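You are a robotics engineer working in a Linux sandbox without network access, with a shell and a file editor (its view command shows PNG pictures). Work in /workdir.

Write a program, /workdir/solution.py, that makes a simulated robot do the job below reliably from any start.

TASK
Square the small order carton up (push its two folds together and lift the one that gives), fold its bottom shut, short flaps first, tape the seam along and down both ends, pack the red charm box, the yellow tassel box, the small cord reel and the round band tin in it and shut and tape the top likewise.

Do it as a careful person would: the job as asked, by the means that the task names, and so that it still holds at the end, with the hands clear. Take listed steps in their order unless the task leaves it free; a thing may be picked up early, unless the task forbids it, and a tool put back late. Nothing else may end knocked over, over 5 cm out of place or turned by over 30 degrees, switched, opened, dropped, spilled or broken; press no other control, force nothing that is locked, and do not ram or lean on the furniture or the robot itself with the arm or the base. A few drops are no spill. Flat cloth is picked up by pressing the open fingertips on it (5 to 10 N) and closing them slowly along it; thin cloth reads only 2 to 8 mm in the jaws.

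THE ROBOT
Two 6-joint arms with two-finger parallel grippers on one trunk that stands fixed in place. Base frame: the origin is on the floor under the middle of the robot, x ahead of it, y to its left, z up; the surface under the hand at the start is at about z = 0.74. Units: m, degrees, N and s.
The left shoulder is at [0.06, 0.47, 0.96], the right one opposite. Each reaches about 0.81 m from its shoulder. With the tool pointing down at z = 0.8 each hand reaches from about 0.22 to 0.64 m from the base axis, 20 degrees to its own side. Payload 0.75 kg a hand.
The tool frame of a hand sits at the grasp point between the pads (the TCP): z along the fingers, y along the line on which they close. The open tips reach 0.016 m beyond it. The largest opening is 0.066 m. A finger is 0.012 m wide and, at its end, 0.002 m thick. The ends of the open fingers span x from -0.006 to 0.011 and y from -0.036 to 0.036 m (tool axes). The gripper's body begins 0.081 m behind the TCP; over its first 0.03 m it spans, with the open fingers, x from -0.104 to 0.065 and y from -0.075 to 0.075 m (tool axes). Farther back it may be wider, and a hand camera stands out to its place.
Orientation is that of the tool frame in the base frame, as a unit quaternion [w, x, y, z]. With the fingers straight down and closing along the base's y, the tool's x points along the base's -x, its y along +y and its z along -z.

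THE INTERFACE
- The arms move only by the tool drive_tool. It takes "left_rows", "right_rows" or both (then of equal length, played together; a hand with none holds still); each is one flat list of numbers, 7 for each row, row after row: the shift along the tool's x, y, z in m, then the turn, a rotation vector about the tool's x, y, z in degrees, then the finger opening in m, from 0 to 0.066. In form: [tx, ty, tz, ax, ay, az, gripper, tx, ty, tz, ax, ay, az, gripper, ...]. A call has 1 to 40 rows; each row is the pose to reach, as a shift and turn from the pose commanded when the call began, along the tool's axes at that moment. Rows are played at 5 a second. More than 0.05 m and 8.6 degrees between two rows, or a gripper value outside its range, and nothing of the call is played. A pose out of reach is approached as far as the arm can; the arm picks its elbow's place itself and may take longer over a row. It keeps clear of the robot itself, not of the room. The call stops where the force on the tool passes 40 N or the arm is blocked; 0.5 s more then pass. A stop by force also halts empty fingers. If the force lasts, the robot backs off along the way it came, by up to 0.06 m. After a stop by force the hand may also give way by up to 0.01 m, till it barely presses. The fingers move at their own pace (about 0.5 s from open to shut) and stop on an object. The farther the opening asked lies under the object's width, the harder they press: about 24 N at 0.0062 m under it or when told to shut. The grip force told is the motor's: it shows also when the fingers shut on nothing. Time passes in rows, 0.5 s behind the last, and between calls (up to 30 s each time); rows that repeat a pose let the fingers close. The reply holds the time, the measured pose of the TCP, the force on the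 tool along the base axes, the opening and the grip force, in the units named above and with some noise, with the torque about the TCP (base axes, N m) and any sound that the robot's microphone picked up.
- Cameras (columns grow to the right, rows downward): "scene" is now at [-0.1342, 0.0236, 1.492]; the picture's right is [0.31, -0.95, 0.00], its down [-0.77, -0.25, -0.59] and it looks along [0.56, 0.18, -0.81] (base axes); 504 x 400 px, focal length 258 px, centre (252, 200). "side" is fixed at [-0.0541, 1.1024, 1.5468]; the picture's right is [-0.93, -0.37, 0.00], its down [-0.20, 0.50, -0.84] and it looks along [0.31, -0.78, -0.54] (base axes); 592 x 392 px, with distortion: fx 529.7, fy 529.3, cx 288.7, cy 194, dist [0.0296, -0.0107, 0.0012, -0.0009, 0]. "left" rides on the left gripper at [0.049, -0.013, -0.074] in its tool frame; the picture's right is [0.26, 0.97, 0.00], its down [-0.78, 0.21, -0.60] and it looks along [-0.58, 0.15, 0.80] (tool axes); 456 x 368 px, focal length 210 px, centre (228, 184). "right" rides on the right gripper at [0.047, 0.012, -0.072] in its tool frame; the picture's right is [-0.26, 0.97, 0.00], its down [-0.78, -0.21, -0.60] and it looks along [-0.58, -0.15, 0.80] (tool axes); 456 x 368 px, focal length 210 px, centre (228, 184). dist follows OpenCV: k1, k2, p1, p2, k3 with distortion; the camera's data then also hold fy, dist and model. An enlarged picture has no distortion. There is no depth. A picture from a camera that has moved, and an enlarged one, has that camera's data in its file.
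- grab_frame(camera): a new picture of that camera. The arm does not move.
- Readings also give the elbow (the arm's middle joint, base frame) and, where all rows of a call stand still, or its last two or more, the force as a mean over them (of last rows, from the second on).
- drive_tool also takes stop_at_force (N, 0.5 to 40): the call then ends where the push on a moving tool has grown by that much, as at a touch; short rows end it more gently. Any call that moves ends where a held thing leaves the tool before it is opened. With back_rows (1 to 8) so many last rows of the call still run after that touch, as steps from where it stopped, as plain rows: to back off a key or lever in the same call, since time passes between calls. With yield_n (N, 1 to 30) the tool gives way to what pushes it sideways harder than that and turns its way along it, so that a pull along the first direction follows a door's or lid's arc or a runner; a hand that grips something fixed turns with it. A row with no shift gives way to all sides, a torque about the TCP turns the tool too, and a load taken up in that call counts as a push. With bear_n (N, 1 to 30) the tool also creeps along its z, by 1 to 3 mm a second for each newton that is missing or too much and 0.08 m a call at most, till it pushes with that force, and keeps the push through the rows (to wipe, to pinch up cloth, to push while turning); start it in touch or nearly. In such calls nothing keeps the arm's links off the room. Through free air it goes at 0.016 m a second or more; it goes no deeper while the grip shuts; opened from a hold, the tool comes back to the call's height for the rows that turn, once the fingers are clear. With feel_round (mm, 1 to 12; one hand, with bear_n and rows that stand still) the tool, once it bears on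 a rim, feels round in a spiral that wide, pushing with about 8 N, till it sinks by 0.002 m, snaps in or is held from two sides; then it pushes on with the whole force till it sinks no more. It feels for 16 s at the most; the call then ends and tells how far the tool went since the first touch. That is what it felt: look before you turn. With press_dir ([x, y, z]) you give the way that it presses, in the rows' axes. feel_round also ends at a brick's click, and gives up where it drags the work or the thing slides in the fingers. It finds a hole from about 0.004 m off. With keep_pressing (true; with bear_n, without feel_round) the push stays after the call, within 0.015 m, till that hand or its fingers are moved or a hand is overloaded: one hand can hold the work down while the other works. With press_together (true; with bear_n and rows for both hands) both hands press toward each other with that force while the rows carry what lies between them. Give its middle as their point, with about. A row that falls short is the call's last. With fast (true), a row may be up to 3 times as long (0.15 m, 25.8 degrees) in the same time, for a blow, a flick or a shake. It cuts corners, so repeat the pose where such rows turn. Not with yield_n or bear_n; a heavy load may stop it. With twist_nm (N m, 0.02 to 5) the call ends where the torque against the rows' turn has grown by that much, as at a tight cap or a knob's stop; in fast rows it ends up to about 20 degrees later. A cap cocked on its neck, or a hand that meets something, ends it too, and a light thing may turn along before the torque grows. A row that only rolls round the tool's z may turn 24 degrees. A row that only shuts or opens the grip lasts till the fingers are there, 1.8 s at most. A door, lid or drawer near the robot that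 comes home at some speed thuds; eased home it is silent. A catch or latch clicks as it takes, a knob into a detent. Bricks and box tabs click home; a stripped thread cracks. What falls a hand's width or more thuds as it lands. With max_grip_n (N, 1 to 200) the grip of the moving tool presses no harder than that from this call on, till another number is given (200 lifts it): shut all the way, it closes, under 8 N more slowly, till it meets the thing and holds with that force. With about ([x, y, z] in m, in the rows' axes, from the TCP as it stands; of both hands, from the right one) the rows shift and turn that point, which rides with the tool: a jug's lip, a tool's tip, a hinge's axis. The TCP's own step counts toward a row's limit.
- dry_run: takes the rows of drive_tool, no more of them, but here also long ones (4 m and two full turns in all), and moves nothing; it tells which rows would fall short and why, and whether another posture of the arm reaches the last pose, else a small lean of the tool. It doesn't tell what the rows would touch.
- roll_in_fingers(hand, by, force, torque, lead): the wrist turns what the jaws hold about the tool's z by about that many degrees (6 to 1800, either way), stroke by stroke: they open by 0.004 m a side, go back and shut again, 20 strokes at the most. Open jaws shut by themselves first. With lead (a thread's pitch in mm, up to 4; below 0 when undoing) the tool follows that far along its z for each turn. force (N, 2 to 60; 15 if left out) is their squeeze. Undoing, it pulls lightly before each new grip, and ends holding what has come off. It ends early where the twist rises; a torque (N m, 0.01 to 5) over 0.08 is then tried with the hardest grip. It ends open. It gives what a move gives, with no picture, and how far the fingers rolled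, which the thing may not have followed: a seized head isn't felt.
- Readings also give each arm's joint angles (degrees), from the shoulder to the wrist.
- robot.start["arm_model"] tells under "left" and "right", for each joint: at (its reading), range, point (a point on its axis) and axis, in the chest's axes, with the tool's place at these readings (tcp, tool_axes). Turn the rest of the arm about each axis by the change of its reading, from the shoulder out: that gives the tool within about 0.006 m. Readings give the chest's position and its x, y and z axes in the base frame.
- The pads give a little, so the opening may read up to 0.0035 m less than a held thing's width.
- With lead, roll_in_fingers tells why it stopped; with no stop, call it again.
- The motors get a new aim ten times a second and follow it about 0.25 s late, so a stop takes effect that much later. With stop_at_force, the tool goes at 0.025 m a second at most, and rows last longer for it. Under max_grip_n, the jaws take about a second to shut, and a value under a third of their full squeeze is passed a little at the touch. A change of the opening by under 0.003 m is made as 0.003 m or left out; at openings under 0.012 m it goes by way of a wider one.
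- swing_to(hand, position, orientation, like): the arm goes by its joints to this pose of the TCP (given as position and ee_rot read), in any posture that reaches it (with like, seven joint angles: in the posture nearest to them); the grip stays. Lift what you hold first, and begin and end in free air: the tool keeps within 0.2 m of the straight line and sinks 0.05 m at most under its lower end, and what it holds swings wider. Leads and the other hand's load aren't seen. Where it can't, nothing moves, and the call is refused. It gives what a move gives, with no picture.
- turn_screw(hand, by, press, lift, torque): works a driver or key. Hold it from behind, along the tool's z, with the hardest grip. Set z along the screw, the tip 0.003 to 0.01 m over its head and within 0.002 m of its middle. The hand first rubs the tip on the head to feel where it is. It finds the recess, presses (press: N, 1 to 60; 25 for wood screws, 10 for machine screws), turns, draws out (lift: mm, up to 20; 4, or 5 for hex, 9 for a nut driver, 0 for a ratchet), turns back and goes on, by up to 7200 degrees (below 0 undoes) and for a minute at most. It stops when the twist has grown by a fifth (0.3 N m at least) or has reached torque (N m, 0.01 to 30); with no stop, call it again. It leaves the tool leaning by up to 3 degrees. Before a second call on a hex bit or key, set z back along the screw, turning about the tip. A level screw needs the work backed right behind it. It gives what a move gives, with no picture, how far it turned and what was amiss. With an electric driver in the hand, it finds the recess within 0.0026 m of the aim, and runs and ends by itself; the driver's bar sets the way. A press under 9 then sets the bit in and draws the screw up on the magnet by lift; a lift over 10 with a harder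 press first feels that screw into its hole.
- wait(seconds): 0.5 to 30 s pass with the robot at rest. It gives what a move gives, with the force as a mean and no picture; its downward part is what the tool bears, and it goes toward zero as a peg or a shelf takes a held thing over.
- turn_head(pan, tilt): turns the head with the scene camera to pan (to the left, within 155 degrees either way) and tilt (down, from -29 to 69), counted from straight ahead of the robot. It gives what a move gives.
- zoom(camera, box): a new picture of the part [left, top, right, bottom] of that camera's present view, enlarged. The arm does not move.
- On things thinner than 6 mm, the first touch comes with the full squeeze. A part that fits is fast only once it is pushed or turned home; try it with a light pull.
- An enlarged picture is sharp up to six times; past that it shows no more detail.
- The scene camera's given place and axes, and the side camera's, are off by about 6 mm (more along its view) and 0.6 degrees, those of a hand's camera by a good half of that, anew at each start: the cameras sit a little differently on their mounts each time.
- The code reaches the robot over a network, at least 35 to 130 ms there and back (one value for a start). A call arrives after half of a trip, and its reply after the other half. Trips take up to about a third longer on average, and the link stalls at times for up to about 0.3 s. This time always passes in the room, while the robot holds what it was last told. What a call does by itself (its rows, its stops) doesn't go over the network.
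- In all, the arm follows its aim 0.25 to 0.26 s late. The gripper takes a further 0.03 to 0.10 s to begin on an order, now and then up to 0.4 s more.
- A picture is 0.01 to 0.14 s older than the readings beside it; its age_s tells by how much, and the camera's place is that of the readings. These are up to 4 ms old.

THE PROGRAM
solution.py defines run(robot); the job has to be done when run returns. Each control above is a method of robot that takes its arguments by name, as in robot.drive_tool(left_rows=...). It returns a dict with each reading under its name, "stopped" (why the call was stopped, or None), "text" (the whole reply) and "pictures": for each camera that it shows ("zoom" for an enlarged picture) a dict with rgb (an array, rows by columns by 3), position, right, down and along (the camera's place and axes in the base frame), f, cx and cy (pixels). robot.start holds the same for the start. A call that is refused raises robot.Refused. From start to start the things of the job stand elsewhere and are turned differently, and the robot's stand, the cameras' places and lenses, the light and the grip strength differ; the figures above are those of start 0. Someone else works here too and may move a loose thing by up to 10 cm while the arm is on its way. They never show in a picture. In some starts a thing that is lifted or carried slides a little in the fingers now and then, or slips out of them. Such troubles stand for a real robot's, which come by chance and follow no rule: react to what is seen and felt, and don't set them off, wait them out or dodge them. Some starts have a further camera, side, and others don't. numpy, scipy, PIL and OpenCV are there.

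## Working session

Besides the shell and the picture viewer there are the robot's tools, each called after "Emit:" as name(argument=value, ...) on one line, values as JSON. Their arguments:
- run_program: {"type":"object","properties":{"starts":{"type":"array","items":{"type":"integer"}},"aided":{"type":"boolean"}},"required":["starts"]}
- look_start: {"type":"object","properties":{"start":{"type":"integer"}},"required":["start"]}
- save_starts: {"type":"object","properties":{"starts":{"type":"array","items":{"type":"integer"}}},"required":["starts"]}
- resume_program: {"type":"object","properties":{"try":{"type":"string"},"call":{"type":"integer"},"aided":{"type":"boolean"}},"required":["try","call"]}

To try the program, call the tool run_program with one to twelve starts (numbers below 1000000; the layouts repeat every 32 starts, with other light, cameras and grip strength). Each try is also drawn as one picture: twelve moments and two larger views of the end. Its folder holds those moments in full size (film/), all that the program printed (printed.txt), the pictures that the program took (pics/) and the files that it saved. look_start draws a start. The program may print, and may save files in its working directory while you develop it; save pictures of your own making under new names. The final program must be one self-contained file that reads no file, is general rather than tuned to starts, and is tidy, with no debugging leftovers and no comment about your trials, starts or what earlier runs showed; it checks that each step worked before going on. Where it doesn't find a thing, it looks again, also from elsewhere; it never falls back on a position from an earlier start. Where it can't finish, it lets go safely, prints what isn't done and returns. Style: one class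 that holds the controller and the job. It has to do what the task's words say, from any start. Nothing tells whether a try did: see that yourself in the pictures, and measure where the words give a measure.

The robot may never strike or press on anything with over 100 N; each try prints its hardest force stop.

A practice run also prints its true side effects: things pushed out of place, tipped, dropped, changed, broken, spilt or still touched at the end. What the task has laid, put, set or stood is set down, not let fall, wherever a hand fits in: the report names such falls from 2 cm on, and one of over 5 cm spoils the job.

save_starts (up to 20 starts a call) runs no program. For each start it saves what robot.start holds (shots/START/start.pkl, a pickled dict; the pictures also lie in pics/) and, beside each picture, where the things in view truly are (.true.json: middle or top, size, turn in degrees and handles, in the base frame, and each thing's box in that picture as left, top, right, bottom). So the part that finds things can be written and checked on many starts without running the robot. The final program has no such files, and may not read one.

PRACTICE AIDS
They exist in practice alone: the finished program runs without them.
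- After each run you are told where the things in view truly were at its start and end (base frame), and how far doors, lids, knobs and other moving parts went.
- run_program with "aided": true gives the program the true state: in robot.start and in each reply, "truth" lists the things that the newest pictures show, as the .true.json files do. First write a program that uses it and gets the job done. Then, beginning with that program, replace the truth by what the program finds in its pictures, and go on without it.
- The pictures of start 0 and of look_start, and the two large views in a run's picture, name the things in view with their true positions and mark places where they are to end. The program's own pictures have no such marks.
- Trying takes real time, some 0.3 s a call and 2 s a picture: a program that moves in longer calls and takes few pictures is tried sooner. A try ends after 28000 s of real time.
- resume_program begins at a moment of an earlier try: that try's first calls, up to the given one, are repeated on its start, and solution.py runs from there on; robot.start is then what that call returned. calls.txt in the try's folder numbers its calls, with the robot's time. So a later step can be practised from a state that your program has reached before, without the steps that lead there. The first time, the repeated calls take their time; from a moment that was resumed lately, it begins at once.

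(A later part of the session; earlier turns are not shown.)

```bash
cd /workdir && cat src/job.py
```

```text
DOWN = aim(0, 0, 180)
FOLD = 0.205  # half the length of the flat carton
END, WALL = 0.122, 0.0868  # half the outer length and width of the squared carton
RIM = {'bottom': 0.927, 'top': 0.843}  # height of the walls' upper edge, by the side that is up
FOLDING = vec(0.385, 0.025, 0), 100.0  # where the carton stands, and its yaw
TAPING = (vec(0.385, -0.085, 0), 148.0), (vec(0.38, -0.095, 0), 144.0), (vec(0.375, -0.1, 0), 139.0)
RED, YELLOW, REEL, TIN, GUN = 'red charm box', 'yellow tassel box', 'small cord reel', 'round band tin', 'tape gun'
SIZE = {RED: vec(0.11, 0.052, 0.036), YELLOW: vec(0.125, 0.045, 0.032), REEL: vec(0.054, 0.054, 0.038),
        TIN: vec(0.054, 0.054, 0.03), GUN: vec(0.307, 0.125, 0.058)}
HAND = {RED: 'left', YELLOW: 'left', REEL: 'right', TIN: 'right', GUN: 'right'}
GRASP_HEIGHT = 0.027
# The tape gun's axes run from handle to roller, to the left and up, as it lies on the table.
ROLL = vec(0.0345, 0.009, 0)  # from the middle of the gun
ROLLER = vec(0.1415, -0.053, 0)
HANDLE = vec(-0.039, -0.017, 0)
GUN_TOOL = frame(vec(sin(50), 0, -cos(50)), -Y)  # the hand, once the gun has sagged against it
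GUN_TCP = vec(-0.19, 0.0353, -0.008)  # from the roller
GUN_LEVEL = 0.77
SHAPE = {**{name: [cuboid((*-SIZE[name][:2] / 2, TABLE), (*SIZE[name][:2] / 2, TABLE + SIZE[name][2]))] for name in (RED, YELLOW)},
         REEL: [drum(0.027, 0.776, 0.778), drum(0.023, 0.742, 0.776), drum(0.027, 0.74, 0.742)], TIN: [drum(0.023, 0.77, 0.77)],
         GUN: [drum(0.0545, 0.746, 0.794, ROLL), drum(0.0125, 0.746, 0.794, ROLLER), cuboid((-0.1535, -0.0275, 0.751), (-0.0315, -0.0065, 0.787)),
               np.array([(x, y, z) for x, y in ((0.083, 0.034), (0.131, -0.059)) for z in (0.746, 0.794)])]}
TINT = {RED: ['red'], YELLOW: ['yellow'], REEL: ['white', 'red'], TIN: ['blue'], GUN: ['red', 'orange', 'yellow']}
LOAD = {name: [(x * (SIZE[name][0] - 0.05) / 2, 0, 0.005, 0.032) for x in (-1, 0, 1)] for name in (RED, YELLOW, REEL, TIN)}
LOAD[GUN] = [(*GUN_TOOL.T @ (vec(x, y, 0) - GUN_TCP), radius) for x, y, radius in ((0, 0, 0.035), (-0.05, 0.02, 0.04), (-0.107, 0.062, 0.06), (-0.28, 0.036, 0.025))]
PACKING = {YELLOW: (0.03, 0.036, 0, 22), RED: (0.03, -0.028, 0, -8), TIN: (0.064, -0.028, 0.036, 0), REEL: (-0.001, -0.028, 0.036, 0)}  # u, n, height, lean
PLATFORM = cuboid((-0.1, -0.7, 0.83), (0.186, 0.7, 0.83))
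SPRUNG = 53.0  # the angle to which a folded long flap springs back
FLAT = 4.0  # the angle between the walls of the flat carton


def bending(angle):
    """The force that folds a long flap, by its angle."""
    return np.interp(angle, [-30, 0, 10, 35, 60], [3, 6, 9.5, 9.5, 7])


class Job:
    """Squares, shuts, tapes and packs the carton. Its axes are u, along it to the left, and n, across it and away."""

    def __init__(self, robot):
        self.robot, self.now = robot, robot.start
        self.sent, self.goal, self.lead, self.strain = {}, {}, {}, {}
        for hand in HANDS:
            self.rebase(hand)
        self.gap = {hand: OPEN for hand in HANDS}
        self.held = {hand: None for hand in HANDS}
        self.pressing = False  # whether the left hand keeps the flaps shut
        self.mount = {camera: np.zeros(6) for camera in ('scene', *HANDS)}
        self.stance, self.centre, self.yaw = 'lying', vec(0.42, 0, TABLE), 90.0
        self.skew, self.flaps = FLAT, (0, 0, 0)  # the angles of the walls, and of the near, far and short flaps
        self.things = {}  # middle and yaw of what lies on the table
        self.leaflet = block((0.6, -0.45, 0.7), (1.0, 0.35, 1.05))
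        self.taping, self.gun_tcp = TAPING[0], GUN_TCP
#CTRL
    def obstacles(self):
        boxes = [block((0.15, -1, 0), (1.2, 1, TABLE)), block((-0.4, -0.7, 0), (0.18, 0.7, 0.83)), self.leaflet,
                 block((0.6, 0.25, 0.7), (0.9, 0.65, 0.88)), block((-0.5, -1.2, 0), (1.2, -0.66, 2))]
        half = np.abs(carton(self.stance, self.skew, self.flaps[0] if self.flaps[0] < 0 else -6) - TABLE * Z).max((0, 1))
        boxes.append((vec(*self.centre[:2], TABLE), turn(Z, self.yaw), half))
        return boxes + [(middle, turn(Z, yaw), SIZE[name] / 2) for name, (middle, yaw) in self.things.items()]

    def both(self, ways, **options):
        """Moves both hands through a list of (left, right) waypoints."""
        return self.go(left=[w[0] for w in ways], right=[w[1] for w in ways], **options)

    def off_goal(self, hand):
        return self.pose(hand)[0] - self.goal[hand].p

    def free_hands(self):
        return [hand for hand in HANDS if not self.held[hand] and not (hand == 'left' and self.pressing)]

    def park(self, *hands):
        for hand in hands:
            home = Way(vec(0.33, 0.4 * SIDE[hand], 1.12), DOWN)
            if norm(self.goal[hand].p - home.p) > 0.01:
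                self.travel(hand, home)

    def at(self, along, across, up=0.0):
        return self.centre + heading(self.yaw) * along + heading(self.yaw - 90) * across + Z * up

    def approach(self, ways):
        """Brings both hands to the waypoints that a function gives for the carton, following it if it has been moved."""
        for _ in range(3):
            for hand, way in zip(HANDS, ways()):
                self.travel(hand, way)
            before = self.centre, self.yaw, self.skew
            if not self.sight_carton() or norm(self.centre - before[0]) < 0.015 and abs(self.yaw - before[1]) < 5:
                self.centre, self.yaw, self.skew = before
                return
        raise Trouble('the carton does not stay where it is')

    def retreat(self):
        """Lets go of everything: puts back what the hands hold, and draws them back along their fingers."""
        self.pressing = False
        for hand in HANDS:
            self.rebase(hand)
            p, R = self.pose(hand)
            if self.held[hand] and self.width(hand) < 0.01:
                self.things[self.held[hand].name], self.held[hand] = self.held[hand].place, None
            if self.clearance(hand, self.joints(hand), self.obstacles())[0] < 0.02:
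                back = 0.1 * Z if self.held[hand] else 0.03 * Z - 0.06 * R[:, 2]
                self.go(step=0.015, **{hand: Way(p + back, R)})
        self.park(*self.free_hands())
        for hand in HANDS:
            if self.held[hand]:
                self.put_back(hand)
                self.park(hand)

    def attempt(self, step, tries=3):
        """Does a step; where it fails, the hands let go and it begins anew."""
        for left in reversed(range(tries)):
            try:
                return step()
            except Trouble as trouble:
                self.note('trouble', str(trouble))
                if not left:
                    raise
                self.retreat()
                if self.things:
                    self.find_carton()
#SEE
    # ---------------------------------------------------------------- squaring

    def pusher(self, tip, tilt, force=None):
        """The left fingertips, side by side against the left fold."""
        return tip_at(tip, turn(Z, self.yaw - 90) @ turn(X, -tilt) @ frame(-Z, X), 0.04, force)

    def lifter(self, tip, swivel, tilt, force=None):
        """The lower right fingertip against the right fold; unswivelled, the upper one reaches over the carton."""
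        R = turn(Z, self.yaw - 90 + swivel) @ turn(X, tilt) @ DOWN
        return Way(tip - TIP * R[:, 2] + R[:, 1] * OPEN / 2 + heading(self.yaw) * 0.008 * sin(swivel), R, OPEN, force, tip)

    def lifter_tip(self):
        return self.tip('right') - self.pose('right')[1][:, 1] * OPEN / 2

    def touch_table(self, hand, tip):
        """Lowers a hand till it bears on the table; returns the height that its fingertip then reads."""
        for _ in range(2):
            self.press(hand, -Z, 4, rows=11)
            self.note('touch', tip()[2])
            if tip()[2] < TABLE + 0.012:
                return tip()[2] - TABLE
        raise Trouble(f'the {hand} hand did not get down to the table')

    def flatten(self):
        """Presses a half open carton flat again."""
        def on_top(up, force=0.0):
            return tip_at(self.at(-0.04, 0, up), aim(self.yaw, 20, 180), OPEN, -force * Z)

        self.travel('right', on_top(0.05 + 0.173 * sin(self.skew)))
        self.go(step=0.012, right=on_top(0.014, 6))
        self.call('wait', seconds=12)
        self.go(right=on_top(0.12))
        self.skew = FLAT
        self.find_carton()

    def square(self):
        """Pushes the folds together, lifts the right one and bends the walls past square, so that they spring back to it."""
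        def beside(up):
            return self.pusher(self.at(FOLD + 0.022, 0, up), 16), self.lifter(self.at(-FOLD - 0.018, 0, up), -85, 22)

        if self.skew > 70:
            return
        if self.skew > 8:
            self.flatten()
        self.approach(partial(beside, 0.08))
        self.both([beside(0.05), beside(0.02)])
        self.settle(*HANDS)
        ground = self.touch_table('left', partial(self.tip, 'left')), self.touch_table('right', self.lifter_tip)
        u = heading(self.yaw)
        self.both([(self.pusher(self.at(FOLD + 0.008, 0, ground[0]), 16, -14 * u - 5 * Z),
                    self.lifter(self.at(-FOLD - 0.002, 0, ground[1]), -85, 22, 14 * u - 3 * Z))], step=0.006, hold=2)
        left, right = (self.tip('left') - self.centre) @ u, (self.lifter_tip() - self.centre) @ u + 0.008
        self.note('folds', left, right, ground)
        if abs(left - right - 2 * FOLD - 0.008) > 0.022:
            raise Trouble('the fingertips missed the folds')
        slide = np.clip(self.at(left - 0.125, 0)[1] - 0.01, 0, 0.18)

        def opened(angle):
            shift = np.interp(angle, [22, 65], [0, -slide])
            tilt = np.interp(angle, [48, 85], [16, 46])
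            across, down = unit(vec(0.24 + 0.17 * cos(angle), 0.17 * sin(angle)))
            push = min(20, 3.4 / (sin(angle) * across - cos(angle) * down))
            rise = 0.006 * (sin(tilt) - sin(16)) + np.interp(angle, [15, 25], [0, 0.002])
            fold = self.at(right + shift + 0.17 * (1 - cos(angle)), 0, ground[1] + 0.17 * sin(angle) + np.interp(angle, [40, 85], [0.002, -0.018]))
            return (self.pusher(self.at(left + shift, 0, ground[0] + rise), tilt, -push * across * u + Z * np.interp(angle, [15, 25], [-2, 0])),
                    self.lifter(fold, np.interp(angle, [25, 70], [-85, 0]), np.interp(angle, [60, 85], [22, 30]), push * (across * u - down * Z)))

        for angles in ((6, 12, 17, 22), (30, 40, 50), (60, 70, 78, 85)):
            self.both([opened(a) for a in angles], step=0.012, hold=1)
            self.note('opened', angles[-1])
            if abs((self.off_goal('left') - self.off_goal('right')) @ u) > 0.03:
                raise Trouble('a fingertip slipped off its fold')
        self.press('right', -Z, 8, keep_pressing=True)
        self.go(step=0.02, left=[moved(self.goal['left'], shift) for shift in (0.02 * u + 0.015 * Z, 0.13 * u + 0.2 * Z)])
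        self.rebase('right')
        corner = self.lifter_tip() + 0.005 * u
        height = corner[2] - TABLE - 0.002

        def leaning(angle, up):
            return self.lifter(corner - u * height * cos(angle) + Z * (height * (sin(angle) - 1) + up), 0, np.interp(angle, [114, 140], [30, 35]))

        self.centre, self.skew = self.at(left - slide - 0.12, 0), 86
        self.go(step=0.01, hold=1, right=[leaning(a, -0.004) for a in (96, 102, 108, 114, 122, 130, 139)])
        self.note('leaning')
        self.call('wait', seconds=10)
        self.go(step=0.015, right=[leaning(a, 0.01) for a in range(130, 60, -10)] + [moved(leaning(70, 0.05), -0.05 * u)])
        self.find_carton()
        if self.skew < 70:
            raise Trouble('the carton sank back')

    # ---------------------------------------------------------------- carrying the carton

    @staticmethod
    def clamp(middle, yaw, roll, left_tilt, right_tilt, force=0.0, out=0.0, twist=0.0):
        """Fingertips against both ends: the open left ones steer the carton, and the shut right ones are its pivot."""
        u = heading(yaw)
        reach = u * (END + 0.003 + out)
        return (tip_at(middle + reach, turn(Z, twist) @ turn(u, roll) @ aim(yaw + 180, left_tilt, 180), 0.06, -force * u),
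                tip_at(middle - reach, aim(yaw, right_tilt, -90 if right_tilt > 45 else 180), 0.0, force * u))

    def carry(self, force, path, stance, flaps, place):
        """Clamps the carton by its ends and takes it along a path of the clamp, after which it has a new stance, flaps and place."""
        def check_clamp():
            self.note('clamped')
            if abs(norm(self.tip('left') - self.tip('right')) - 2 * END - 0.008) > 0.025:
                raise Trouble('the hands do not hold the carton by its ends')

        self.approach(lambda: self.clamp(path()[0][0] + 0.03 * Z, *path()[0][1:], out=0.035))
        poses = path()
        first, last, twist = poses[0], poses[-1], 0
        self.both([self.clamp(*first, out=0.02)])
        self.settle(*HANDS)
        self.both([self.clamp(*first, force=force)], step=0.005, hold=2)
        for pair in zip(poses, poses[1:]):
            check_clamp()
            self.both([self.clamp(*[a + (b - a) * s for a, b in zip(*pair)], force=force) for s in np.arange(1, 7) / 6], step=0.02)
        self.stance, self.flaps, self.centre, self.yaw, self.skew = stance, flaps, vec(*place[:2], RIM[stance]), last[1], 90
        check_clamp()
        down = last[0] - 0.004 * Z, *last[1:]
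        for _ in range(4):
            self.both([self.clamp(*down, force=6, twist=twist)], step=0.005, hold=2)
            if stance == 'top' or flaps[2] or not self.sight_carton() or abs(self.skew - 90) < 1.5:
                break
            twist = np.clip(twist + self.skew - 90, -18, 18)  # the left wall turns with the left hand, which trues the corners
        self.both([self.clamp(*pose, out=out, twist=twist) for pose, out in ((last, 0.01), (last, 0.03), ((last[0] + 0.03 * Z, *last[1:]), 0.04))], step=0.012)
        self.find_carton()

    def stand_up(self):
        """Rolls the lying carton a quarter turn onto its top flaps, or trues it where it stands on them."""
        def path():
            if self.stance == 'bottom':
                return [(self.at(0, 0.02, -0.05), self.yaw, 180, 108, 80), (place + 0.877 * Z + heading(yaw - 90) * 0.02, yaw, 180, 108, 80)]
            start, end = self.at(0, 0, 0.1235), place + 0.877 * Z + heading(yaw - 90) * 0.035
            return [(start, self.yaw, 90, 90, 78), (start + 0.13 * Z, self.yaw, 90, 90, 82), (end + 0.09 * Z, yaw, 180, 90, 82), (end, yaw, 180, 108, 80)]

        place, yaw = FOLDING
        self.carry(10, path, 'bottom', self.flaps, place)

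    def slide(self, place, yaw):
        """Slides the standing carton along the table and turns it, till it stands at a place."""
        def pose(centre, yaw):
            return vec(*centre[:2], RIM[self.stance] - 0.02) - heading(yaw - 90) * 0.02, yaw, 0, 6, 6

        for _ in range(3):
            if norm((self.centre - place)[:2]) < 0.014 and abs(self.yaw - yaw) < 4.5:
< truncated lines 269-349 >
....04)] if down else push(start, out=0.035))
        self.go(step=0.015, left=[hold(0, 0.015), hold(0.06, 0.02), moved(hold(0.08, 0.02), 0.08 * heading(self.yaw))])
        if not down:
            raise Trouble('the near flap did not fold')
        self.find_carton()

    def fold_far_flap(self):
        def push(angle, force=0.0, out=0.003):
            return self.on_flap(1, 0.03, angle, aim(self.yaw + 102, np.interp(angle, [0, 90], [72, 38]), 90), force, out=out)

        def brace(force=0.0, out=0.003):
            return self.on_flap(-1, 0.03, 0, aim(self.yaw - 90, 24, 90), force, -0.012, out)

        self.slide(*self.taping)
        self.approach(lambda: (push(0, out=0.03), brace(out=0.03)))
        self.both([(push(a, bending(a)), brace(bending(a) * cos(a))) for a in range(0, 90, 10)] + [(push(90, 9), brace())], step=0.012, hold=2)
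        self.note('far down')
        if not self.flap_is_down('left'):
            self.both([(push(0, out=0.03), brace(out=0.03))], step=0.015)
            raise Trouble('the far flap did not fold')
        self.call('wait', seconds=12)
        self.flaps = SPRUNG, SPRUNG, 92
        self.both([(push(a, out=0.008), brace(out=0.01)) for a in (75, 60, 45)] + [(push(30, out=0.05), brace(out=0.04))], step=0.015)
        self.find_carton()

    def hold_flaps_shut(self):
        """The open left fingers come down on both sprung long flaps and press them flat."""
        def tent(angle, force=0.0, up=0.0):
            gap = min(OPEN, 2 * (WALL - 0.064 * sin(angle)))
            return tip_at(self.at(0.05, 0, 0.004 + 0.064 * cos(angle) + up), aim(self.yaw + 180, 32, 180), gap, -force * Z)

        self.travel('left', tent(50, up=0.07))
        self.go(left=tent(50, up=0.035))
        self.settle('left')
        self.go(step=0.008, hold=1, left=[tent(*pose) for pose in ((50, 0), (60, 3), (75, 6), (90, 10), (90, 14))])
        self.note('tent')
        if abs(self.off_goal('left')[2]) > 0.012:
            raise Trouble('the long flaps do not lie flat')
        self.pressing = True

    def flare_near_flap(self):
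        """Bends the near top flap outward, to make room for a hand in the carton."""
        def brace(up, out, force=0.0):
            return tip_at(self.at(0.02, WALL - 0.004 - out + OPEN / 2, up), aim(self.yaw + 180, 17, 180), OPEN, force * heading(self.yaw - 90))

        def pull(angle, force=0.0, radius=0.066, out=0.008):
            return self.on_flap(-1, 0.01, -angle, aim(self.yaw, 10, 180), -force, radius, -out)

        self.approach(lambda: (brace(0.12, 0.022), pull(0, radius=0.125, out=0.03)))
        self.both([(brace(0.025, 0.022), pull(0, out=0.03)), (brace(0.025, 0), pull(0, out=0.014))], step=0.015)
        self.both([(brace(0.025, 0, 6), pull(a, 6, 0.066 + a * 5e-5, 0.006)) for a in range(10, 90, 10)], step=0.012, hold=2)
        self.note('flared')
        self.call('wait', seconds=12)
        self.go(step=0.015, right=[pull(a, out=0.012) for a in (65, 50, 35)] + [pull(15, radius=0.13)])
        self.go(left=[brace(0.025, 0.02), brace(0.13, 0.02)])
        self.flaps = -44, 0, 0
        self.find_carton()

    # ---------------------------------------------------------------- taking things and putting them down

    def grasp(self, name, middle=None, like=None):
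        """The waypoint at which a thing is taken: across a box or the gun's handle, or leaning toward a round thing."""
        middle, yaw = self.things[name][0] if middle is None else middle, self.things[name][1]
        hand, p, outward = HAND[name], vec(*middle[:2], TABLE + GRASP_HEIGHT), azimuth(middle - shoulder(HAND[name]))
        if name == GUN:
            tip = vec(*middle[:2], TABLE + 0.012) + turn(Z, yaw) @ HANDLE
            options = [tip_at(tip, turn(Z, yaw + twist) @ turn(X, 0.6 * twist) @ aim(0, pitch), 0.044)
                       for pitch in (24, 19) for twist in (0, 3, -3, 6, -6, 9, -9)]
        elif hand == 'right':
            options = [Way(p, aim(outward + twist, 32, 180), OPEN) for twist in (0, 15, -15, 30, -30, 45, -45, 60, -60)]
        else:
            options = [Way(p, turn(heading(outward - 90), lean) @ frame(-Z, heading(yaw + side)), OPEN) for lean in (0, 6, 12, 18) for side in (90, -90)]
            options.sort(key=lambda way: way.R[2, 0] > 0.03)
        boxes = [box for box in self.obstacles()[1:] if box[0] is not self.things[name][0]]

        def worth(way):
            qs = np.array([posture(hand, way.p + z * Z, way.R) for z in (0, 0.17 if name == GUN else 0.08)])
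            centres, radii = arm_shape(hand, qs, hand_shape(way.gap))
            return min(2, *map(slack, qs)) + 400 * min(0.008, *((box_distance(centres, box) - radii).min() for box in boxes))

        return max(options, key=worth if like is None else lambda way: np.trace(way.R.T @ like.R))

    def hover(self, name, height):
        """Brings a hand to just above a thing, led by its own camera; returns the waypoint for taking it."""
        hand, seen = HAND[name], False
        for _ in range(5):
            if not seen:
                self.find(name)
            way = self.grasp(name)
            self.travel(hand, moved(way, (height + 0.04) * Z))
            for _ in range(2):
                seen, before, way = self.sight(name, hand), way, self.grasp(name, like=way)
                if not seen or norm(way.p - before.p) > 0.025 or norm(rotvec(way.R.T @ before.R)) > 15:
                    break
                self.go(**{hand: moved(way, height * Z)})
                self.settle(hand, tolerance=0.0015)
            else:
                return way
        raise Trouble(f'the {name} is not where it was seen')

    def check_hold(self, hand):
        name = self.held[hand].name
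        if abs(self.width(hand) - (0.022 if name == GUN else SIZE[name][1])) > 0.006:
            raise Trouble(f'the {name} is not in the hand')

    def pick(self, name, lift):
        hand, way = HAND[name], self.hover(name, 0.06 if name == GUN else 0.045)
        self.go(step=0.012, hold=1, **{hand: way})
        self.note('at', name)
        if self.off_goal(hand)[2] > 0.01:
            raise Trouble(f'a finger landed on the {name}')
        self.grip(hand, 0.0, max_grip_n=200 if name == GUN else 12)
        self.call('wait', seconds=1)
        self.note('gripped', name)
        self.held[hand] = Held(name, Way(way.p, way.R), self.things.pop(name))
        self.check_hold(hand)
        self.go(step=0.02, hold=3, **{hand: Way(way.p + lift * Z, way.R)})
        self.check_hold(hand)

    def put_down(self, hand, way, place, lift):
        """Lowers the held thing onto the table, lets go of it and lifts the hand."""
        name = self.held[hand].name
        self.go(step=0.012, hold=2, **{hand: moved(way, (0.002 if name == GUN else -0.002) * Z)})
        self.things[name], self.held[hand] = place, None
        self.grip(hand, 0.05 if name == GUN else OPEN)
        self.go(step=0.02, **{hand: moved(way, lift * Z)})

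    def put_back(self, hand):
        name, way, place = self.held[hand]
        self.travel(hand, moved(way, (0.17 if name == GUN else 0.08) * Z))
        self.put_down(hand, way, place, 0.1)

    def free_room(self, name, middle):
        """How far a thing at this place would keep from the room that the work needs, and from the other things."""
        length, width, _ = SIZE[name]
        points = middle + np.outer(np.linspace(-1, 1, 3) * (length - width) / 2, heading(self.things[name][1]))
        radius = width / 2 * (1 if length == width else 1.3)
        needed = [(vec(*place[:2], TABLE), turn(Z, yaw), vec(END + 0.03, WALL + 0.03, 1))
                  for place, yaw in (FOLDING, self.taping, (self.taping[0], 100), (self.taping[0], 125))]
        needed += [(self.at(side * FOLD, 0), turn(Z, self.yaw), vec(0.04, reach, 1)) for side, reach in ((1, 0.045), (-1, 0.03))]
        others = [(m, turn(Z, yaw), SIZE[other] / 2) for other, (m, yaw) in self.things.items() if other != name]
        others.append((self.centre, turn(Z, self.yaw), vec(FOLD - 0.015, 0.125, 1)))
        return [min(box_distance(points, box).min() for box in boxes) - radius for boxes in (needed, others)]

    def make_room(self):
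        """Chooses where to tape, and moves aside what lies at the folds or where the carton is to stand."""
        def room(place, yaw):
            gun, gun_yaw = self.things[GUN]
            roll = box_distance(gun + turn(Z, gun_yaw) @ ROLL, (place + TABLE * Z, turn(Z, yaw), vec(END, WALL, 1))) - 0.055
            return min(0.025, roll, box_distance(place + 0.9 * Z - 0.27 * heading(yaw), self.leaflet))

        self.taping = max(TAPING, key=lambda choice: room(*choice))
        farthest = min(self.leaflet[0][0] - self.leaflet[2][0] - 0.06, 0.59)
        for name in PACKING:
            middle, yaw = self.things[name]
            if self.free_room(name, middle)[0] >= 0:
                continue
            places = [vec(x, y, middle[2]) for x in np.arange(max(0.27, self.centre[0] - 0.15), farthest, 0.01)
                      for y in np.arange(0.1, 0.5, 0.01) * np.sign(middle[1] - self.centre[1])]
            place = max(places, key=lambda p: min(0, *(self.free_room(name, p) - vec(0.012, 0.03))) - 0.02 * norm(p - middle))
            hand, there = HAND[name], self.grasp(name, place)
            self.note('aside', name, middle, place)
            self.pick(name, 0.05)
            there = Way(there.p, there.R if hand == 'right' else self.held[hand].way.R)
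            self.go(step=0.02, **{hand: moved(there, 0.05 * Z)})
            self.put_down(hand, there, (place, yaw), 0.08)
            self.park(hand)
            self.find(name)

    def pack(self, name):
        """The boxes go side by side at the left end, and the round things on top of the red one."""
        hand, (along, across, base, lean) = HAND[name], PACKING[name]
        self.park(OTHER[hand])
        self.pick(name, 0.08)
        self.find_carton()
        taken = self.held[hand].way.R
        R = turn(heading(self.yaw), -lean) @ aim(self.yaw + 180 * (hand == 'left'), -np.degrees(np.arctan2(taken[2, 0], -taken[2, 2])), 180)
        way = Way(self.at(along, across, -0.0955 + base + GRASP_HEIGHT + SIZE[name][1] / 2 * sin(abs(lean))), R)
        above = moved(way, 0.19 * Z - 0.015 * heading(self.yaw - 90))
        self.travel(hand, above)
        self.go(step=0.02, **{hand: moved(way, 0.04 * Z)})
        self.check_hold(hand)
        self.settle(hand)
        self.go(step=0.008, hold=1, **{hand: moved(way, -0.002 * Z)})
        self.note('placed', name)
        self.held[hand] = None
        self.grip(hand, min(OPEN, SIZE[name][1] + 0.012))
        self.go(step=0.015, **{hand: [moved(way, 0.04 * Z), above]})

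    # ---------------------------------------------------------------- taping

    def roller_at(self, along, up, lean, force=(0, 0)):
        """The gun with its roller in the plane of the seam, leaning toward u and pushing with a force along u and up."""
        u = heading(self.yaw)
        nose, side = -Z * cos(lean) - u * sin(lean), np.cross(Z, u)
        G = np.column_stack([nose, np.cross(side, nose), side])
        roller = self.at(along, 0, up)
        return Way(roller + G @ self.gun_tcp, G @ GUN_TOOL, 0.0, force[0] * u + force[1] * Z, roller)

    def roll(self, *poses):
        """Takes the roller through poses; returns whether tape was heard coming off the roll."""
        self.go(step=0.01, hold=1, right=[self.roller_at(*pose) for pose in poses])
        self.note('roll', poses[-1][:2])
        return 'heard: rip' in self.now['text']

    def lay_tape(self):
        """Lays the tape up the far end, along the seam and down the near end, then draws the gun away to part it."""
        self.gun_tcp = GUN_TCP
        self.travel('right', self.roller_at(-0.15, 0.04, 5))
        self.settle('right')
        self.find_roller()
        self.go(right=[self.roller_at(-0.152, 0, 0), self.roller_at(-0.15, -0.06, -5)])
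        self.settle('right')
        self.roll((-0.134, -0.06, -5, (7, 0)), (-0.134, 0, -3, (7, 0)), (-0.134, 0.02, 0, (3, 0)), (-0.13, 0.04, 3), (-0.106, 0.036, 3))
        self.settle('right')
        self.roll((-0.106, 0.008, 0))
        self.roll((-0.106, 0.014, 0, (0, -8)), (-0.025, 0.014, 0, (2, -8)))
        edge = tip_at(self.at(0, 0.075, 0.003), aim(-88, 38, 180), 0.0, -12 * Z)
        self.go(left=moved(self.goal['left'], 0.05 * Z + 0.02 * heading(self.yaw)))
        self.travel('left', moved(edge, 0.035 * Z))
        self.go(step=0.01, hold=1, left=edge)
        self.roll(*[(along, 0.014, lean, (2, -8)) for along, lean in ((0, 5), (0.05, 12), (0.112, 20))])
        self.roll((0.135, 0.02, 30), (0.148, 0.012, 54), (0.145, -0.008, 56))
        self.roll((0.134, -0.012, 56, (-7, 0)), (0.134, -0.06, 56, (-7, 0)))
        self.roll((0.15, -0.04, 54), (0.155, 0.025, 48), (0.13, 0.1, 24))
        self.go(left=moved(edge, 0.06 * Z))

    def taped(self):
        """Whether the tape is to be seen all along the seam and down the near end."""
        view = self.look(self.centre, 0.2)
        view['tape'] = view['orange'] | view['yellow']
        stretches = ([self.at(along, 0) for along in np.linspace(-0.112, 0.112, 30)], [self.at(END, 0, -down) for down in np.linspace(0.008, 0.04, 8)])
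        shares = [sample(view, 'tape', np.array(points)).mean() for points in stretches]
        self.note('taped', shares)
        return min(shares) > 0.85

    def seal(self):
        self.slide(*self.taping)
        self.hold_flaps_shut()
        self.pick(GUN, 0.17)
        self.flaps = 90, 90, 92
        self.find_carton()
        self.lay_tape()
        self.pressing = False
        self.park('left')
        self.put_back('right')
        self.park('right')
        self.find_carton()
        if not self.taped():
            raise Trouble('the tape does not cover the seam')

    # ---------------------------------------------------------------- the job

    def plan(self):
        def shutting(side):
            return [(f'fold the short {side} flaps', self.fold_short_flaps), (f'fold the near {side} flap', self.fold_near_flap),
                    (f'fold the far {side} flap', self.fold_far_flap), (f'tape the {side}', self.seal)]

        return [('find the things', self.survey), ('make room', self.make_room), ('square the carton', self.square),
                ('stand the carton up', self.stand_up), *shutting('bottom'), ('turn the carton over', self.turn_over),
                ('open the top wide', self.flare_near_flap), *[(f'pack the {name}', partial(self.pack, name)) for name in PACKING], *shutting('top')]

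    def run(self):
        steps = self.plan()
        try:
            while steps:
                self.attempt(steps[0][1])
                steps.pop(0)
        except Trouble as trouble:
            print(f'Stopped because {trouble}. Not done: {"; ".join(what for what, _ in steps)}.')
            with suppress(Trouble):
                self.retreat()
```

```bash
cd /workdir && sed -n 264,352p src/job.py
```

```text
        def pose(centre, yaw):
            return vec(*centre[:2], RIM[self.stance] - 0.02) - heading(yaw - 90) * 0.02, yaw, 0, 6, 6

        for _ in range(3):
            if norm((self.centre - place)[:2]) < 0.014 and abs(self.yaw - yaw) < 4.5:
                return
            self.carry(8, lambda: [pose(self.centre, self.yaw), pose(place, self.yaw), pose(place, yaw)], self.stance, self.flaps, place)

    def turn_over(self):
        """Turns the carton from its top flaps onto its taped bottom."""
        def path():
            start, high = self.at(0, 0, -0.073), place + 0.96 * Z
            return [(start, self.yaw, 180, 115, 72), (start + 0.07 * Z, self.yaw, 180, 100, 80), (high, yaw, 180, 90, 80),
                    (high, yaw, 90, 90, 80), (high, yaw - 5, 0, 90, 80), (place + 0.816 * Z, yaw - 5, 0, 79, 63)]

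        place, yaw = FOLDING
        if self.stance == 'bottom':
            self.slide(self.taping[0], yaw)
            self.carry(10, path, 'top', (0, 0, 0), place)

    # ---------------------------------------------------------------- flaps

    def fold_short_flaps(self):
        """Each hand braces an end wall with one finger and bends its flap in with the other, far enough for it to stay flat."""
        def astride(hand, tilt, gap, out, up):
            R = aim(self.yaw + 90 + 90 * SIDE[hand], tilt, 90 * SIDE[hand])
            return tip_at(self.at(SIDE[hand] * (END + out), 0, up) + R[:, 1] * np.sign(R[2, 1]) * gap / 2, R, gap)

        def pair(*pose):
            return [astride(hand, *pose) for hand in HANDS]

        if self.stance == 'bottom' and abs(self.skew - 90) > 3.5:
            self.stand_up()
        self.approach(partial(pair, 50, OPEN, 0.06, 0))
        bent = pair(35, OPEN, 0.004, -0.04)
        self.both([pair(50, OPEN, 0.04, -0.005), pair(50, OPEN, 0.004, -0.015), bent], step=0.012, hold=1)
        self.note('shorts in')
        jammed = max(self.off_goal(hand)[2] for hand in HANDS) > 0.014
        if not jammed:
            free = HANDS if self.stance == 'bottom' else ('right',)  # the packed things lie under the left top flap
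            for gap in (0.045, 0.02):
                for _ in range(2):
                    if self.go(step=0.008, hold=4, **{hand: astride(hand, 28, gap, 0.003, -0.05) for hand in free}):
                        break
            self.note('shorts bent')
            self.call('wait', seconds=12)
            self.flaps = *self.flaps[:2], 92
        self.both([bent, pair(50, OPEN, 0.01, 0), pair(50, OPEN, 0.04, 0.03)], step=0.015)
        if jammed:
            raise Trouble('the short flaps jam')
        self.find_carton()

    def on_flap(self, side, along, angle, R, force=0.0, radius=0.071, out=0.003):
        """Shut fingertips on the outer face of the far (side 1) or near (-1) long flap, folded in by this angle.

        While the flap stands upright they also drag it down, which keeps the carton from tipping."""
        outward = side * heading(self.yaw - 90)
        edge, face = Z * cos(angle) - outward * sin(angle), outward * cos(angle) + Z * sin(angle)
        drag = np.interp(angle, [0, 15, 30, 55], [0, 0.45, 0.45, 0]) if force > 0 and radius > 0 else 0
        return tip_at(self.at(along, side * WALL, 0.002) + edge * radius + face * out, R, 0.0, -force * (face + drag * Z))

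    def flap_is_down(self, pusher):
        """Whether the hand that pushes a long flap has come as near to the one that braces the carton as it should."""
        off = self.off_goal(pusher)
        return abs((off - self.off_goal(OTHER[pusher])) @ heading(self.yaw - 90)) < 0.035 and abs(off[2]) < 0.015

    def fold_near_flap(self):
        """The left fingers, astride the far flap, brace the carton and keep the left short flap down."""
        def hold(up, out, force=0.0):
            return tip_at(self.at(0.075, WALL + out - 0.025, up), aim(self.yaw + 180, 55, 180), 0.05, -force * heading(self.yaw - 90) - 0.5 * force * Z)

        def push(angle, force=0.0, out=0.003):
            return self.on_flap(-1, 0.07, angle, aim(self.yaw - 85, np.interp(angle, [0, 90], [tilt, 38]), 90), force, out=out)

        start, tilt = (0, 70) if self.stance == 'bottom' else (-50, 55)
        self.approach(lambda: (moved(hold(0.07, 0.02), 0.08 * heading(self.yaw)), push(start, out=0.035)))
        self.go(step=0.012, left=[hold(0.07, 0.02), hold(0, 0.015), hold(-0.006, 0.002)])
        self.note('held')
        self.both([(hold(-0.006, 0.002, bending(a) * cos(a)), push(a, bending(a))) for a in range(start, 90, 10)]
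                  + [(hold(-0.006, 0.002), push(90, 9))], step=0.012, hold=2)
        self.note('near down')
        down = self.flap_is_down('right')
        if down:
            self.call('wait', seconds=12)
            self.flaps = SPRUNG, 0, 92
        self.go(step=0.015, right=[push(a, out=0.008) for a in (75, 60, 45)] + [push(30, out=0.04)] if down else push(start, out=0.035))
        self.go(step=0.015, left=[hold(0, 0.015), hold(0.06, 0.02), moved(hold(0.08, 0.02), 0.08 * heading(self.yaw))])
        if not down:
            raise Trouble('the near flap did not fold')
```

```bash
cd /workdir && cat src/ctrl.py src/see.py
```

```text
    # ---------------------------------------------------------------- readings and moves

    def call(self, name, **arguments):
        try:
            reply = getattr(self.robot, name)(**arguments)
        except self.robot.Refused as refusal:
            raise Trouble(f'the robot refused {name}: {refusal}') from None
        if 'left_position' in reply:
            self.now = reply
        return reply

    def pose(self, hand):
        w, x, y, z = self.now[hand + '_ee_rot']
        return vec(*self.now[hand + '_position']), Rotation.from_quat([x, y, z, w]).as_matrix()

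    def joints(self, hand):
        return posture(hand, *self.pose(hand))

    def force(self, hand):
        return vec(*self.now[hand + '_force'])

    def width(self, hand):
        return self.now[hand + '_finger_gap']

    def tip(self, hand):
        p, R = self.pose(hand)
        return p + TIP * R[:, 2]

    def rebase(self, hand):
        """Takes the measured pose as the one aimed at, as the robot does after a stop."""
        self.sent[hand] = self.pose(hand)
        self.goal[hand] = Way(*self.pose(hand))
        self.lead[hand], self.strain[hand] = np.zeros(6), np.zeros(6)

    def anchor(self, hand):
        """Books what a free hand is off its goal as an offset, which later moves make up for."""
        (p, R), (p0, R0), goal = self.pose(hand), self.sent[hand], self.goal[hand]
        self.sent[hand] = p0 + p - goal.p, R @ goal.R.T @ R0

    def command(self, hand, before, q, strain):
        """The pose to command so that the arm gets from one posture to the next against friction and load."""
        change = q - before
        self.lead[hand] = np.clip(self.lead[hand] + 4 * change, -DRAG, DRAG)
        return forward(hand, q + self.lead[hand] + strain)

    def play(self, tracks, **options):
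        """Plays equally long lists of (position, orientation, opening); returns whether it got to their end."""
        rows, last = [], {h: self.sent[h] for h in tracks}
        for row in zip(*tracks.values()):
            row = dict(zip(tracks, row))
            parts = int(max(max(norm(row[h][0] - last[h][0]) / 0.048, norm(rotvec(last[h][1].T @ row[h][1])) / 8.3) for h in row)) + 1
            rows += [{h: (*between(last[h], row[h], (k + 1) / parts), row[h][2]) for h in row} for k in range(parts)]
            last = row
        while rows:
            count = 1
            while count < min(40, len(rows)) and all(norm(rotvec(self.sent[h][1].T @ rows[count][h][1])) < 150 for h in tracks):
                count += 1
            part, rows, lists = rows[:count], rows[count:], {}
            for h in tracks:
                p0, R0 = self.sent[h]
                lists[h + '_rows'] = [round(float(v), 5) for p, R, gap in (row[h] for row in part)
                                      for v in (*(R0.T @ (p - p0)), *rotvec(R0.T @ R), np.clip(gap, 0, OPEN))]
            reply = self.call('drive_tool', **lists, **options)
            for h in tracks:
                self.sent[h], self.gap[h] = part[-1][h][:2], part[-1][h][2]
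            if reply['stopped'] or 'out of reach' in reply['text']:
                for h in tracks:
                    self.rebase(h)
            if reply['stopped']:
                if 'held thing' in reply['stopped'] and not any(self.held[h] for h in tracks):
                    return False
                raise Trouble(reply['stopped'].split(';')[0])
        return True

    def go(self, step=0.03, hold=0, left=None, right=None, **options):
        """Moves one hand or both in straight lines through waypoints, by about step per row."""
        ways = {h: [w] if isinstance(w, Way) else list(w) for h, w in (('left', left), ('right', right)) if w}
        tracks = {h: [] for h in ways}
        at = {h: posture(h, *self.goal[h][:2]) for h in ways}
        for k in range(max(map(len, ways.values()))):
            to = {h: w[min(k, len(w) - 1)] for h, w in ways.items()}
            count = int(max(max(norm(to[h].p - self.goal[h].p) / step, norm(rotvec(self.goal[h].R.T @ to[h].R)) / 6.5) for h in ways) - 1e-3) + 1
            for h, way in to.items():
                strain = np.zeros(6)
                if way.force is not None:
                    q = posture(h, way.p, way.R)
                    strain = np.degrees(torques(h, q, way.force, way.at) / STIFFNESS)
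                    strain *= MOST_STRAIN / max(MOST_STRAIN, norm(forward(h, q + strain)[0] - way.p))
                gap = (tracks[h][-1][2] if tracks[h] else self.gap[h]) if way.gap is None else way.gap
                for s in np.arange(1, count + 1) / count:
                    q = posture(h, *between(self.goal[h], way, s))
                    q = np.clip(at[h] + wrap(q - at[h]), LOWEST - vec(2, 5, 4, 3, 12, 2), HIGHEST + 1)
                    tracks[h].append((*self.command(h, at[h], q, self.strain[h] + s * (strain - self.strain[h])), gap))
                    at[h] = q
                self.goal[h], self.strain[h] = way, strain
        return self.play({h: t + t[-1:] * hold for h, t in tracks.items()}, **options)

    def settle(self, *hands, tolerance=0.002):
        """Brings free hands exactly to their goals."""
        for _ in range(2):
            off = [h for h in hands if norm(self.pose(h)[0] - self.goal[h].p) > tolerance]
            for h in off:
                self.anchor(h)
            if off:
                self.go(**{h: self.goal[h] for h in off})

    def grip(self, hand, gap, **options):
        goal = self.goal[hand]
        return self.go(hold=2, **{hand: goal._replace(gap=gap)}, **options)

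    def press(self, hand, direction, force, rows=7, **options):
        """Creeps along a direction till the hand bears on something with this force."""
        self.go(hold=rows, bear_n=force, press_dir=list(self.sent[hand][1].T @ direction), **{hand: self.goal[hand]}, **options)
        self.rebase(hand)

    def travel(self, hand, way):
        """Moves a free hand to a waypoint by its joints, round whatever is in the way."""
        end = posture(hand, way.p, way.R)
        if slack(end) < -3:
            raise Trouble(f'the {hand} hand cannot reach its place')
        if way.gap is not None:
            self.gap[hand] = way.gap
        chain = self.route(hand, posture(hand, *self.goal[hand][:2]), end)
        if chain is None:
            raise Trouble(f'the {hand} hand has no free way')
        track = []
        for a, b in zip(chain, chain[1:]):
            p, R = forward(hand, np.linspace(a, b, 21))
            speed = max(np.linalg.norm(np.diff(p, axis=0), axis=1).max() / 0.038, np.abs(b - a).max() / 200,
                        np.linalg.norm(rotvec(R[:-1].transpose(0, 2, 1) @ R[1:]), axis=1).max() / 7)
            qs = np.linspace(a, b, int(20 * speed) + 2)
            track += [(*self.command(hand, q0, q1, 0), self.gap[hand]) for q0, q1 in zip(qs, qs[1:])]
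        self.goal[hand], self.strain[hand] = Way(way.p, way.R), np.zeros(6)
        self.play({hand: track + track[-1:]})
        self.anchor(hand)

    def balls(self, hand):
        return np.vstack([hand_shape(self.gap[hand]), *(LOAD[self.held[hand].name] if self.held[hand] else [])])

    def clearance(self, hand, qs, boxes):
        """How far each of these postures keeps from the boxes and from the other arm."""
        centres, radii = arm_shape(hand, qs, self.balls(hand))
        others, sizes = arm_shape(OTHER[hand], self.joints(OTHER[hand]), self.balls(OTHER[hand]))
        apart = (np.linalg.norm(centres[:, :, None] - others[0], axis=-1) - sizes).min(-1)
        for box in boxes:
            apart = np.minimum(apart, box_distance(centres, box))
        return (apart - radii).min(-1)

    def route(self, hand, start, end, margin=0.035):
        """The shortest chain of postures found from start to end that keeps clear of everything."""
        boxes = self.obstacles()
        ends = [(forward(hand, q), min(margin, self.clearance(hand, q, boxes)[0]) - 0.003) for q in (start, end)]

        def free(chain):
            qs = np.vstack([np.linspace(a, b, int(np.abs(b - a).max() / 3) + 2) for a, b in zip(chain, chain[1:])])
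            gone = np.cumsum(np.abs(np.diff(qs, axis=0, prepend=qs[:1])) @ vec(8, 8, 6, 2, 3, 2) / 1000)
            need = np.minimum(margin, np.minimum(ends[0][1] + 0.1 * gone, ends[1][1] + 0.1 * (gone[-1] - gone)))
            return (self.clearance(hand, qs, boxes) >= need).all()

        def length(chain):
            return sum(np.max(np.abs(b - a) * vec(1.5, 1.5, 1.5, 1, 1, 1)) for a, b in zip(chain, chain[1:]))

        def near(p, R, size):
            away = unit(shoulder(hand) - p) * rng.random() + Z * rng.random() - R[:, 2] * rng.random() + 0.4 * rng.normal(size=3)
            return posture(hand, p + size * rng.random() * unit(away), R)

        if free([start, end]):
            return [start, end]
        rng, best = np.random.default_rng(0), None
        for attempt in range(1500):
            if best and attempt > 250:
                break
            size = 0.15 + 0.25 * rng.random()
            vias = [near(*pose, size) for pose, _ in ends]
            middle = (vias[0] + vias[1]) / 2 + rng.normal(size=6) * vec(20, 15, 15, 15, 15, 15) + vec(15 * SIDE[hand], -15, 0, 0, 0, 0)
            vias = [vias[:1], vias[1:], vias, [middle], [vias[0], middle, vias[1]]][attempt % 5]
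            chain = [start, *vias, end]
            if min(map(slack, vias)) >= 0 and (not best or length(chain) < length(best)) and free(chain):
                best = chain
        return best

    # ---------------------------------------------------------------- looking

    def picture(self, camera, box=None):
        """A new picture with its colours sorted, and with what the robot itself hides."""
        reply = self.call('zoom', camera=camera, box=box) if box else self.call('grab_frame', camera=camera)
        raw = reply['pictures']['zoom' if box else camera]
        view = {key: np.asarray(raw[key]) for key in ('rgb', 'position', 'right', 'down', 'along', 'f', 'cx', 'cy')}
        view = {**remounted(view, self.mount[camera]), **colours(view['rgb'])}
        hidden = silhouette(view, [PLATFORM] if camera == 'scene' else self.fingers(camera))
        for hand in set(HANDS) - {camera}:
            centres, radii = arm_shape(hand, self.joints(hand), hand_shape(self.gap[hand]))
            hidden |= discs(view, centres[0], radii + 0.012)
        return {**view, 'clear': hidden == 0}

    def fingers(self, hand):
        (p, R), half = self.pose(hand), self.width(hand) / 2
        wedge = np.vstack([cuboid((-0.007, half - 0.001, TIP), (0.007, half + 0.003, TIP)), cuboid((-0.028, half - 0.001, -0.05), (0.028, half + 0.035, -0.05))])
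        return [p + wedge * (1, side, 1) @ R.T for side in (-1, 1)]

    def face(self, pan=0, tilt=50):
        self.call('turn_head', pan=pan, tilt=tilt)
        self.scene = self.picture('scene')

    def look(self, point, reach):
        """An enlarged picture of the scene that reaches so far to both sides of a point."""
        size = vec(*self.scene['clear'].shape[::-1])
        half = size * min(0.5, reach * self.scene['f'] / ((point - self.scene['position']) @ self.scene['along']) / size[0])
        middle = np.clip(project(self.scene, point), half, size - half)
        return self.picture('scene', [round(float(c)) for c in (*(middle - half), *(middle + half))])

    def foreground(self, view):
        """The pixels of a view that don't lie before the brown and orange things in the background."""
        first, mask = self.backdrop
        scale = view['f'] / first['f']
        shift = vec((scale, 0, view['cx'] - scale * first['cx']), (0, scale, view['cy'] - scale * first['cy']))
        return cv2.warpAffine(mask, shift, view['clear'].shape[::-1]) == 0

    def survey(self):
        self.park(*HANDS)
        self.face()
        view = self.look(vec(0.46, -0.03, TABLE), 0.65)
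        patches = blobs(view['kraft'], 11)
        if not patches:
            raise Trouble('the carton is not to be seen')
        self.centre, self.yaw = footprint(view, patches[0], TABLE)[:2]
        self.calibrate_head()
        view = self.look(vec(0.46, -0.03, TABLE), 0.65)
        own = cv2.dilate(silhouette(view, placed(carton('lying', FLAT), *self.centre[:2], self.yaw)), np.ones((5, 5)))
        self.backdrop = view, cv2.dilate(np.uint8(~view['grey'] & (own == 0)), np.ones((3, 3)))
        white = unproject(view, np.vstack([patch for patch in blobs(view['white']) if len(patch) > 2500] or [(0, 0)]), TABLE)
        white = white[np.abs(white[:, 1] - self.centre[1]) < 0.3]
        if len(white):
            foot = white[white[:, 0] < white[:, 0].min() + 0.12]
            self.leaflet = block((foot[:, 0].min() + 0.015, foot[:, 1].min() - 0.02, 0.7), (1.0, foot[:, 1].max() + 0.02, 1.05))
        for name in SIZE:
            self.find(name)
        for hand in HANDS:
            self.calibrate_hand(hand)

    def calibrate_head(self):
        """Finds the flat carton, and the error of the scene camera's mount from how the carton seems to shift as the head turns."""
        corners, sightings = cuboid((-0.2, -0.13, 0.75), (0.2, 0.13, 0.75))[::2], []
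        for pan, tilt in ((35, 55), (-35, 55), (0, 69), (0, 32), (0, 50)):
            self.face(pan, tilt)
            view = self.look(self.centre, 0.3)
            slots = [np.mean([np.min(sample(view, 'light', self.at(along, across, 0.012) + np.outer(np.linspace(-0.02, 0.02, 40), heading(self.yaw))))
                              for across in (-0.11, -0.09, -0.07, 0.07, 0.09, 0.11)]) for along in (0.035, -0.035)]
            self.yaw = wrap(self.yaw - 90 + 180 * (slots[1] < slots[0] and not sightings)) + 90
            (*pose, scale), doubt = match(view, view['kraft'] - 1.0 * (view['clear'] & ~view['kraft']),
                                          lambda x, y, yaw, scale: placed(carton('lying', FLAT) * (scale, scale, 1), x, y, yaw),
                                          (*self.centre[:2], self.yaw, 1), (0.01, 0.01, 3, 0.02))
            if doubt < 0.1:
                self.centre, self.yaw = vec(*pose[:2], TABLE), pose[2]
                sightings.append((view, project(view, placed([corners * (scale, scale, 1)], *pose)[0])))
        if len(sightings) < 3:
            raise Trouble('the flat carton is not to be made out')
        usual = vec(0.005, 0.005, 0.008, 0.6, 0.6, 0.6)

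        def misfit(x):
            off = [unproject(remounted(view, x[3:] * usual), pixels, 0.75) - placed([corners], *x[:3])[0] for view, pixels in sightings]
            return np.append(np.ravel(off) / 0.001, x[3:])

        x = least_squares(misfit, [*self.centre[:2], self.yaw, *np.zeros(6)]).x
        self.centre, self.yaw, self.mount['scene'] = vec(*x[:2], TABLE), x[2], self.mount['scene'] + x[3:] * usual

    def calibrate_hand(self, hand):
        """Corrects the place of a hand's camera by where it sees the fingertips, with the carton behind them."""
        spot = self.at(0.08 * SIDE[hand] * np.sign(sin(self.yaw)), 0)
        outward = azimuth(spot - shoulder(hand))
        self.travel(hand, tip_at(spot + 0.08 * Z - 0.07 * heading(outward), aim(outward, 15, 180), OPEN))
        view, (p, R), offsets = self.picture(hand), self.pose(hand), []
        pixels = np.vstack(blobs(~view['kraft'] & (view['light'] < np.median(view['light'][view['kraft']]) - 0.5)) or [(0, 0)])
        for side in (-1, 1):
            corner = p + R @ (0.006, side * self.width(hand) / 2, TIP)
            expected, beyond = project(view, np.array([corner, corner + R @ (0.001, -0.001 * side, 0.001)]))
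            near = pixels[np.linalg.norm(pixels - expected, axis=1) < 35]
            if len(near):
                offsets.append((expected - near[np.argmax(near @ (beyond - expected))]) * ((corner - view['position']) @ view['along']) / view['f'])
        self.note('tips', np.array(offsets) * 1000)
        if len(offsets) == 2 and norm(offsets[0] - offsets[1]) < 0.008:
            self.mount[hand][:2] += np.mean(offsets, 0)
        self.park(hand)

    def sight_carton(self, guesses=None):
        """Fits the carton to a new picture, from each guess (yaw, skew); returns whether it looks as expected."""
        view, (near, far, short) = self.look(self.centre, 0.33), self.flaps
        evidence = (view['kraft'] & self.foreground(view)) - 1.0 * ((view['grey'] | view['blue']) & view['clear'])
        flex = 3.0 if self.stance in RIM else 0.3
        fits = [match(view, evidence, lambda x, y, yaw, *angles: placed(carton(self.stance, *angles, short), x, y, yaw),
                      (*self.centre[:2], yaw, skew, near, far), (0.02, 0.02, 5, 0.3 if skew < 8 else 2 if short else 7, flex, flex), 40)
                for yaw, skew in guesses or [(self.yaw, 90 if short else self.skew)]]
        (x, y, yaw, *angles), doubt = min(fits, key=lambda fit: fit[1])
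        self.note('fit', doubt, angles)
        if doubt < 0.08:
            self.centre, self.yaw, self.skew = vec(x, y, self.centre[2]), yaw, angles[0]
        return doubt < 0.08

    def find_carton(self):
        """Finds the carton, if need be with the hands out of the way."""
        if not self.sight_carton():
            self.park(*self.free_hands())
            skews = (90,) if self.stance in RIM else (FLAT, 22, 85)
            if not self.sight_carton([(self.yaw + turned, skew) for turned in (0, -30, 30) for skew in skews]):
                raise Trouble('the carton does not stand as it should')

    def fit_thing(self, name, view, guesses):
        """Fits a thing to a view from each guess (x, y, yaw); takes the best fit if it is good."""
        own = binary_fill_holes(np.any([view[tint] for tint in TINT[name]], 0))
        evidence = own - 1.0 * (view['clear'] & ~own & ~view['kraft'])
        fits = [match(view, evidence, lambda x, y, yaw, up: placed([solid + up * Z for solid in SHAPE[name]], x, y, yaw),
                      (*guess, 0), (0.02, 0.02, 15, 0.002), 8) for guess in guesses]
        (x, y, yaw, _), doubt = min(fits, key=lambda fit: fit[1], default=(np.zeros(4), 1))
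        self.note('fit', name, doubt)
        if doubt < 0.2:
            self.things[name] = vec(x, y, TABLE + SIZE[name][2] / 2), wrap(yaw)
        return doubt < 0.2

    def sight(self, name, hand=None):
        """Looks at a thing where it was last seen, with a hand's camera or from close up with the head's."""
        middle, yaw = self.things[name]
        return self.fit_thing(name, self.picture(hand) if hand else self.look(middle, 0.08 + SIZE[name][0] / 2), [(*middle[:2], yaw)])

    def search(self, name):
        """Looks for a thing all over the table."""
        view, guesses = self.look(vec(0.46, -0.03, TABLE), 0.65), []
        for patch in blobs(binary_fill_holes(view[TINT[name][0]])):
            middle, yaw, length, _ = footprint(view, patch, TABLE + SIZE[name][2] * 0.8)
            if 0.03 < length < 0.2 and (0.255 if name == TIN else 0.2) < middle[0] < 0.8:
                guesses += [(*(middle - turn(Z, yaw) @ ROLL)[:2], yaw) for yaw in range(0, 360, 45)] if name == GUN else [(*middle[:2], yaw)]
        return self.fit_thing(name, view, guesses) and self.sight(name)

    def find(self, name):
        """Finds a thing on the table, if need be with the hands out of the way and the head turned elsewhere."""
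        if name in self.things and self.sight(name) or self.search(name):
            return
        self.park(*self.free_hands())
        found = False
        for pan in (0, -30, 30):
            if not found:
                self.face(pan)
                found = self.search(name)
        self.face()
        if not found:
            raise Trouble(f'the {name} is not to be found')

    def find_roller(self):
        """Measures where the roller of the held gun truly is."""
        p, R = self.pose('right')
        G = R @ GUN_TOOL.T
        roller = p - G @ GUN_TCP
        view = self.look(roller + 0.07 * Z, 0.14)
        own = binary_fill_holes(view['orange'] | view['red'] | view['yellow'])
        evidence = (own & self.foreground(view)) - 1.0 * (view['clear'] & ~own)

        def shape(*x):
            turned = G @ Rotation.from_rotvec(x[3:], degrees=True).as_matrix()
            return [(solid - ROLLER - GUN_LEVEL * Z) @ turned.T + roller + G @ x[:3] for solid in SHAPE[GUN]]

        x, doubt = match(view, evidence, shape, np.zeros(6), (0.005, 0.009, 0.009, 2.5, 2.5, 2.5), 40)
        self.note('roller', x[:3] * 1000, x[3:], doubt)
        if doubt > 0.15 or norm(x[:3]) > 0.04:
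            raise Trouble('the tape gun does not lie in the hand as it should')
        self.gun_tcp = GUN_TCP - x[:3]
```

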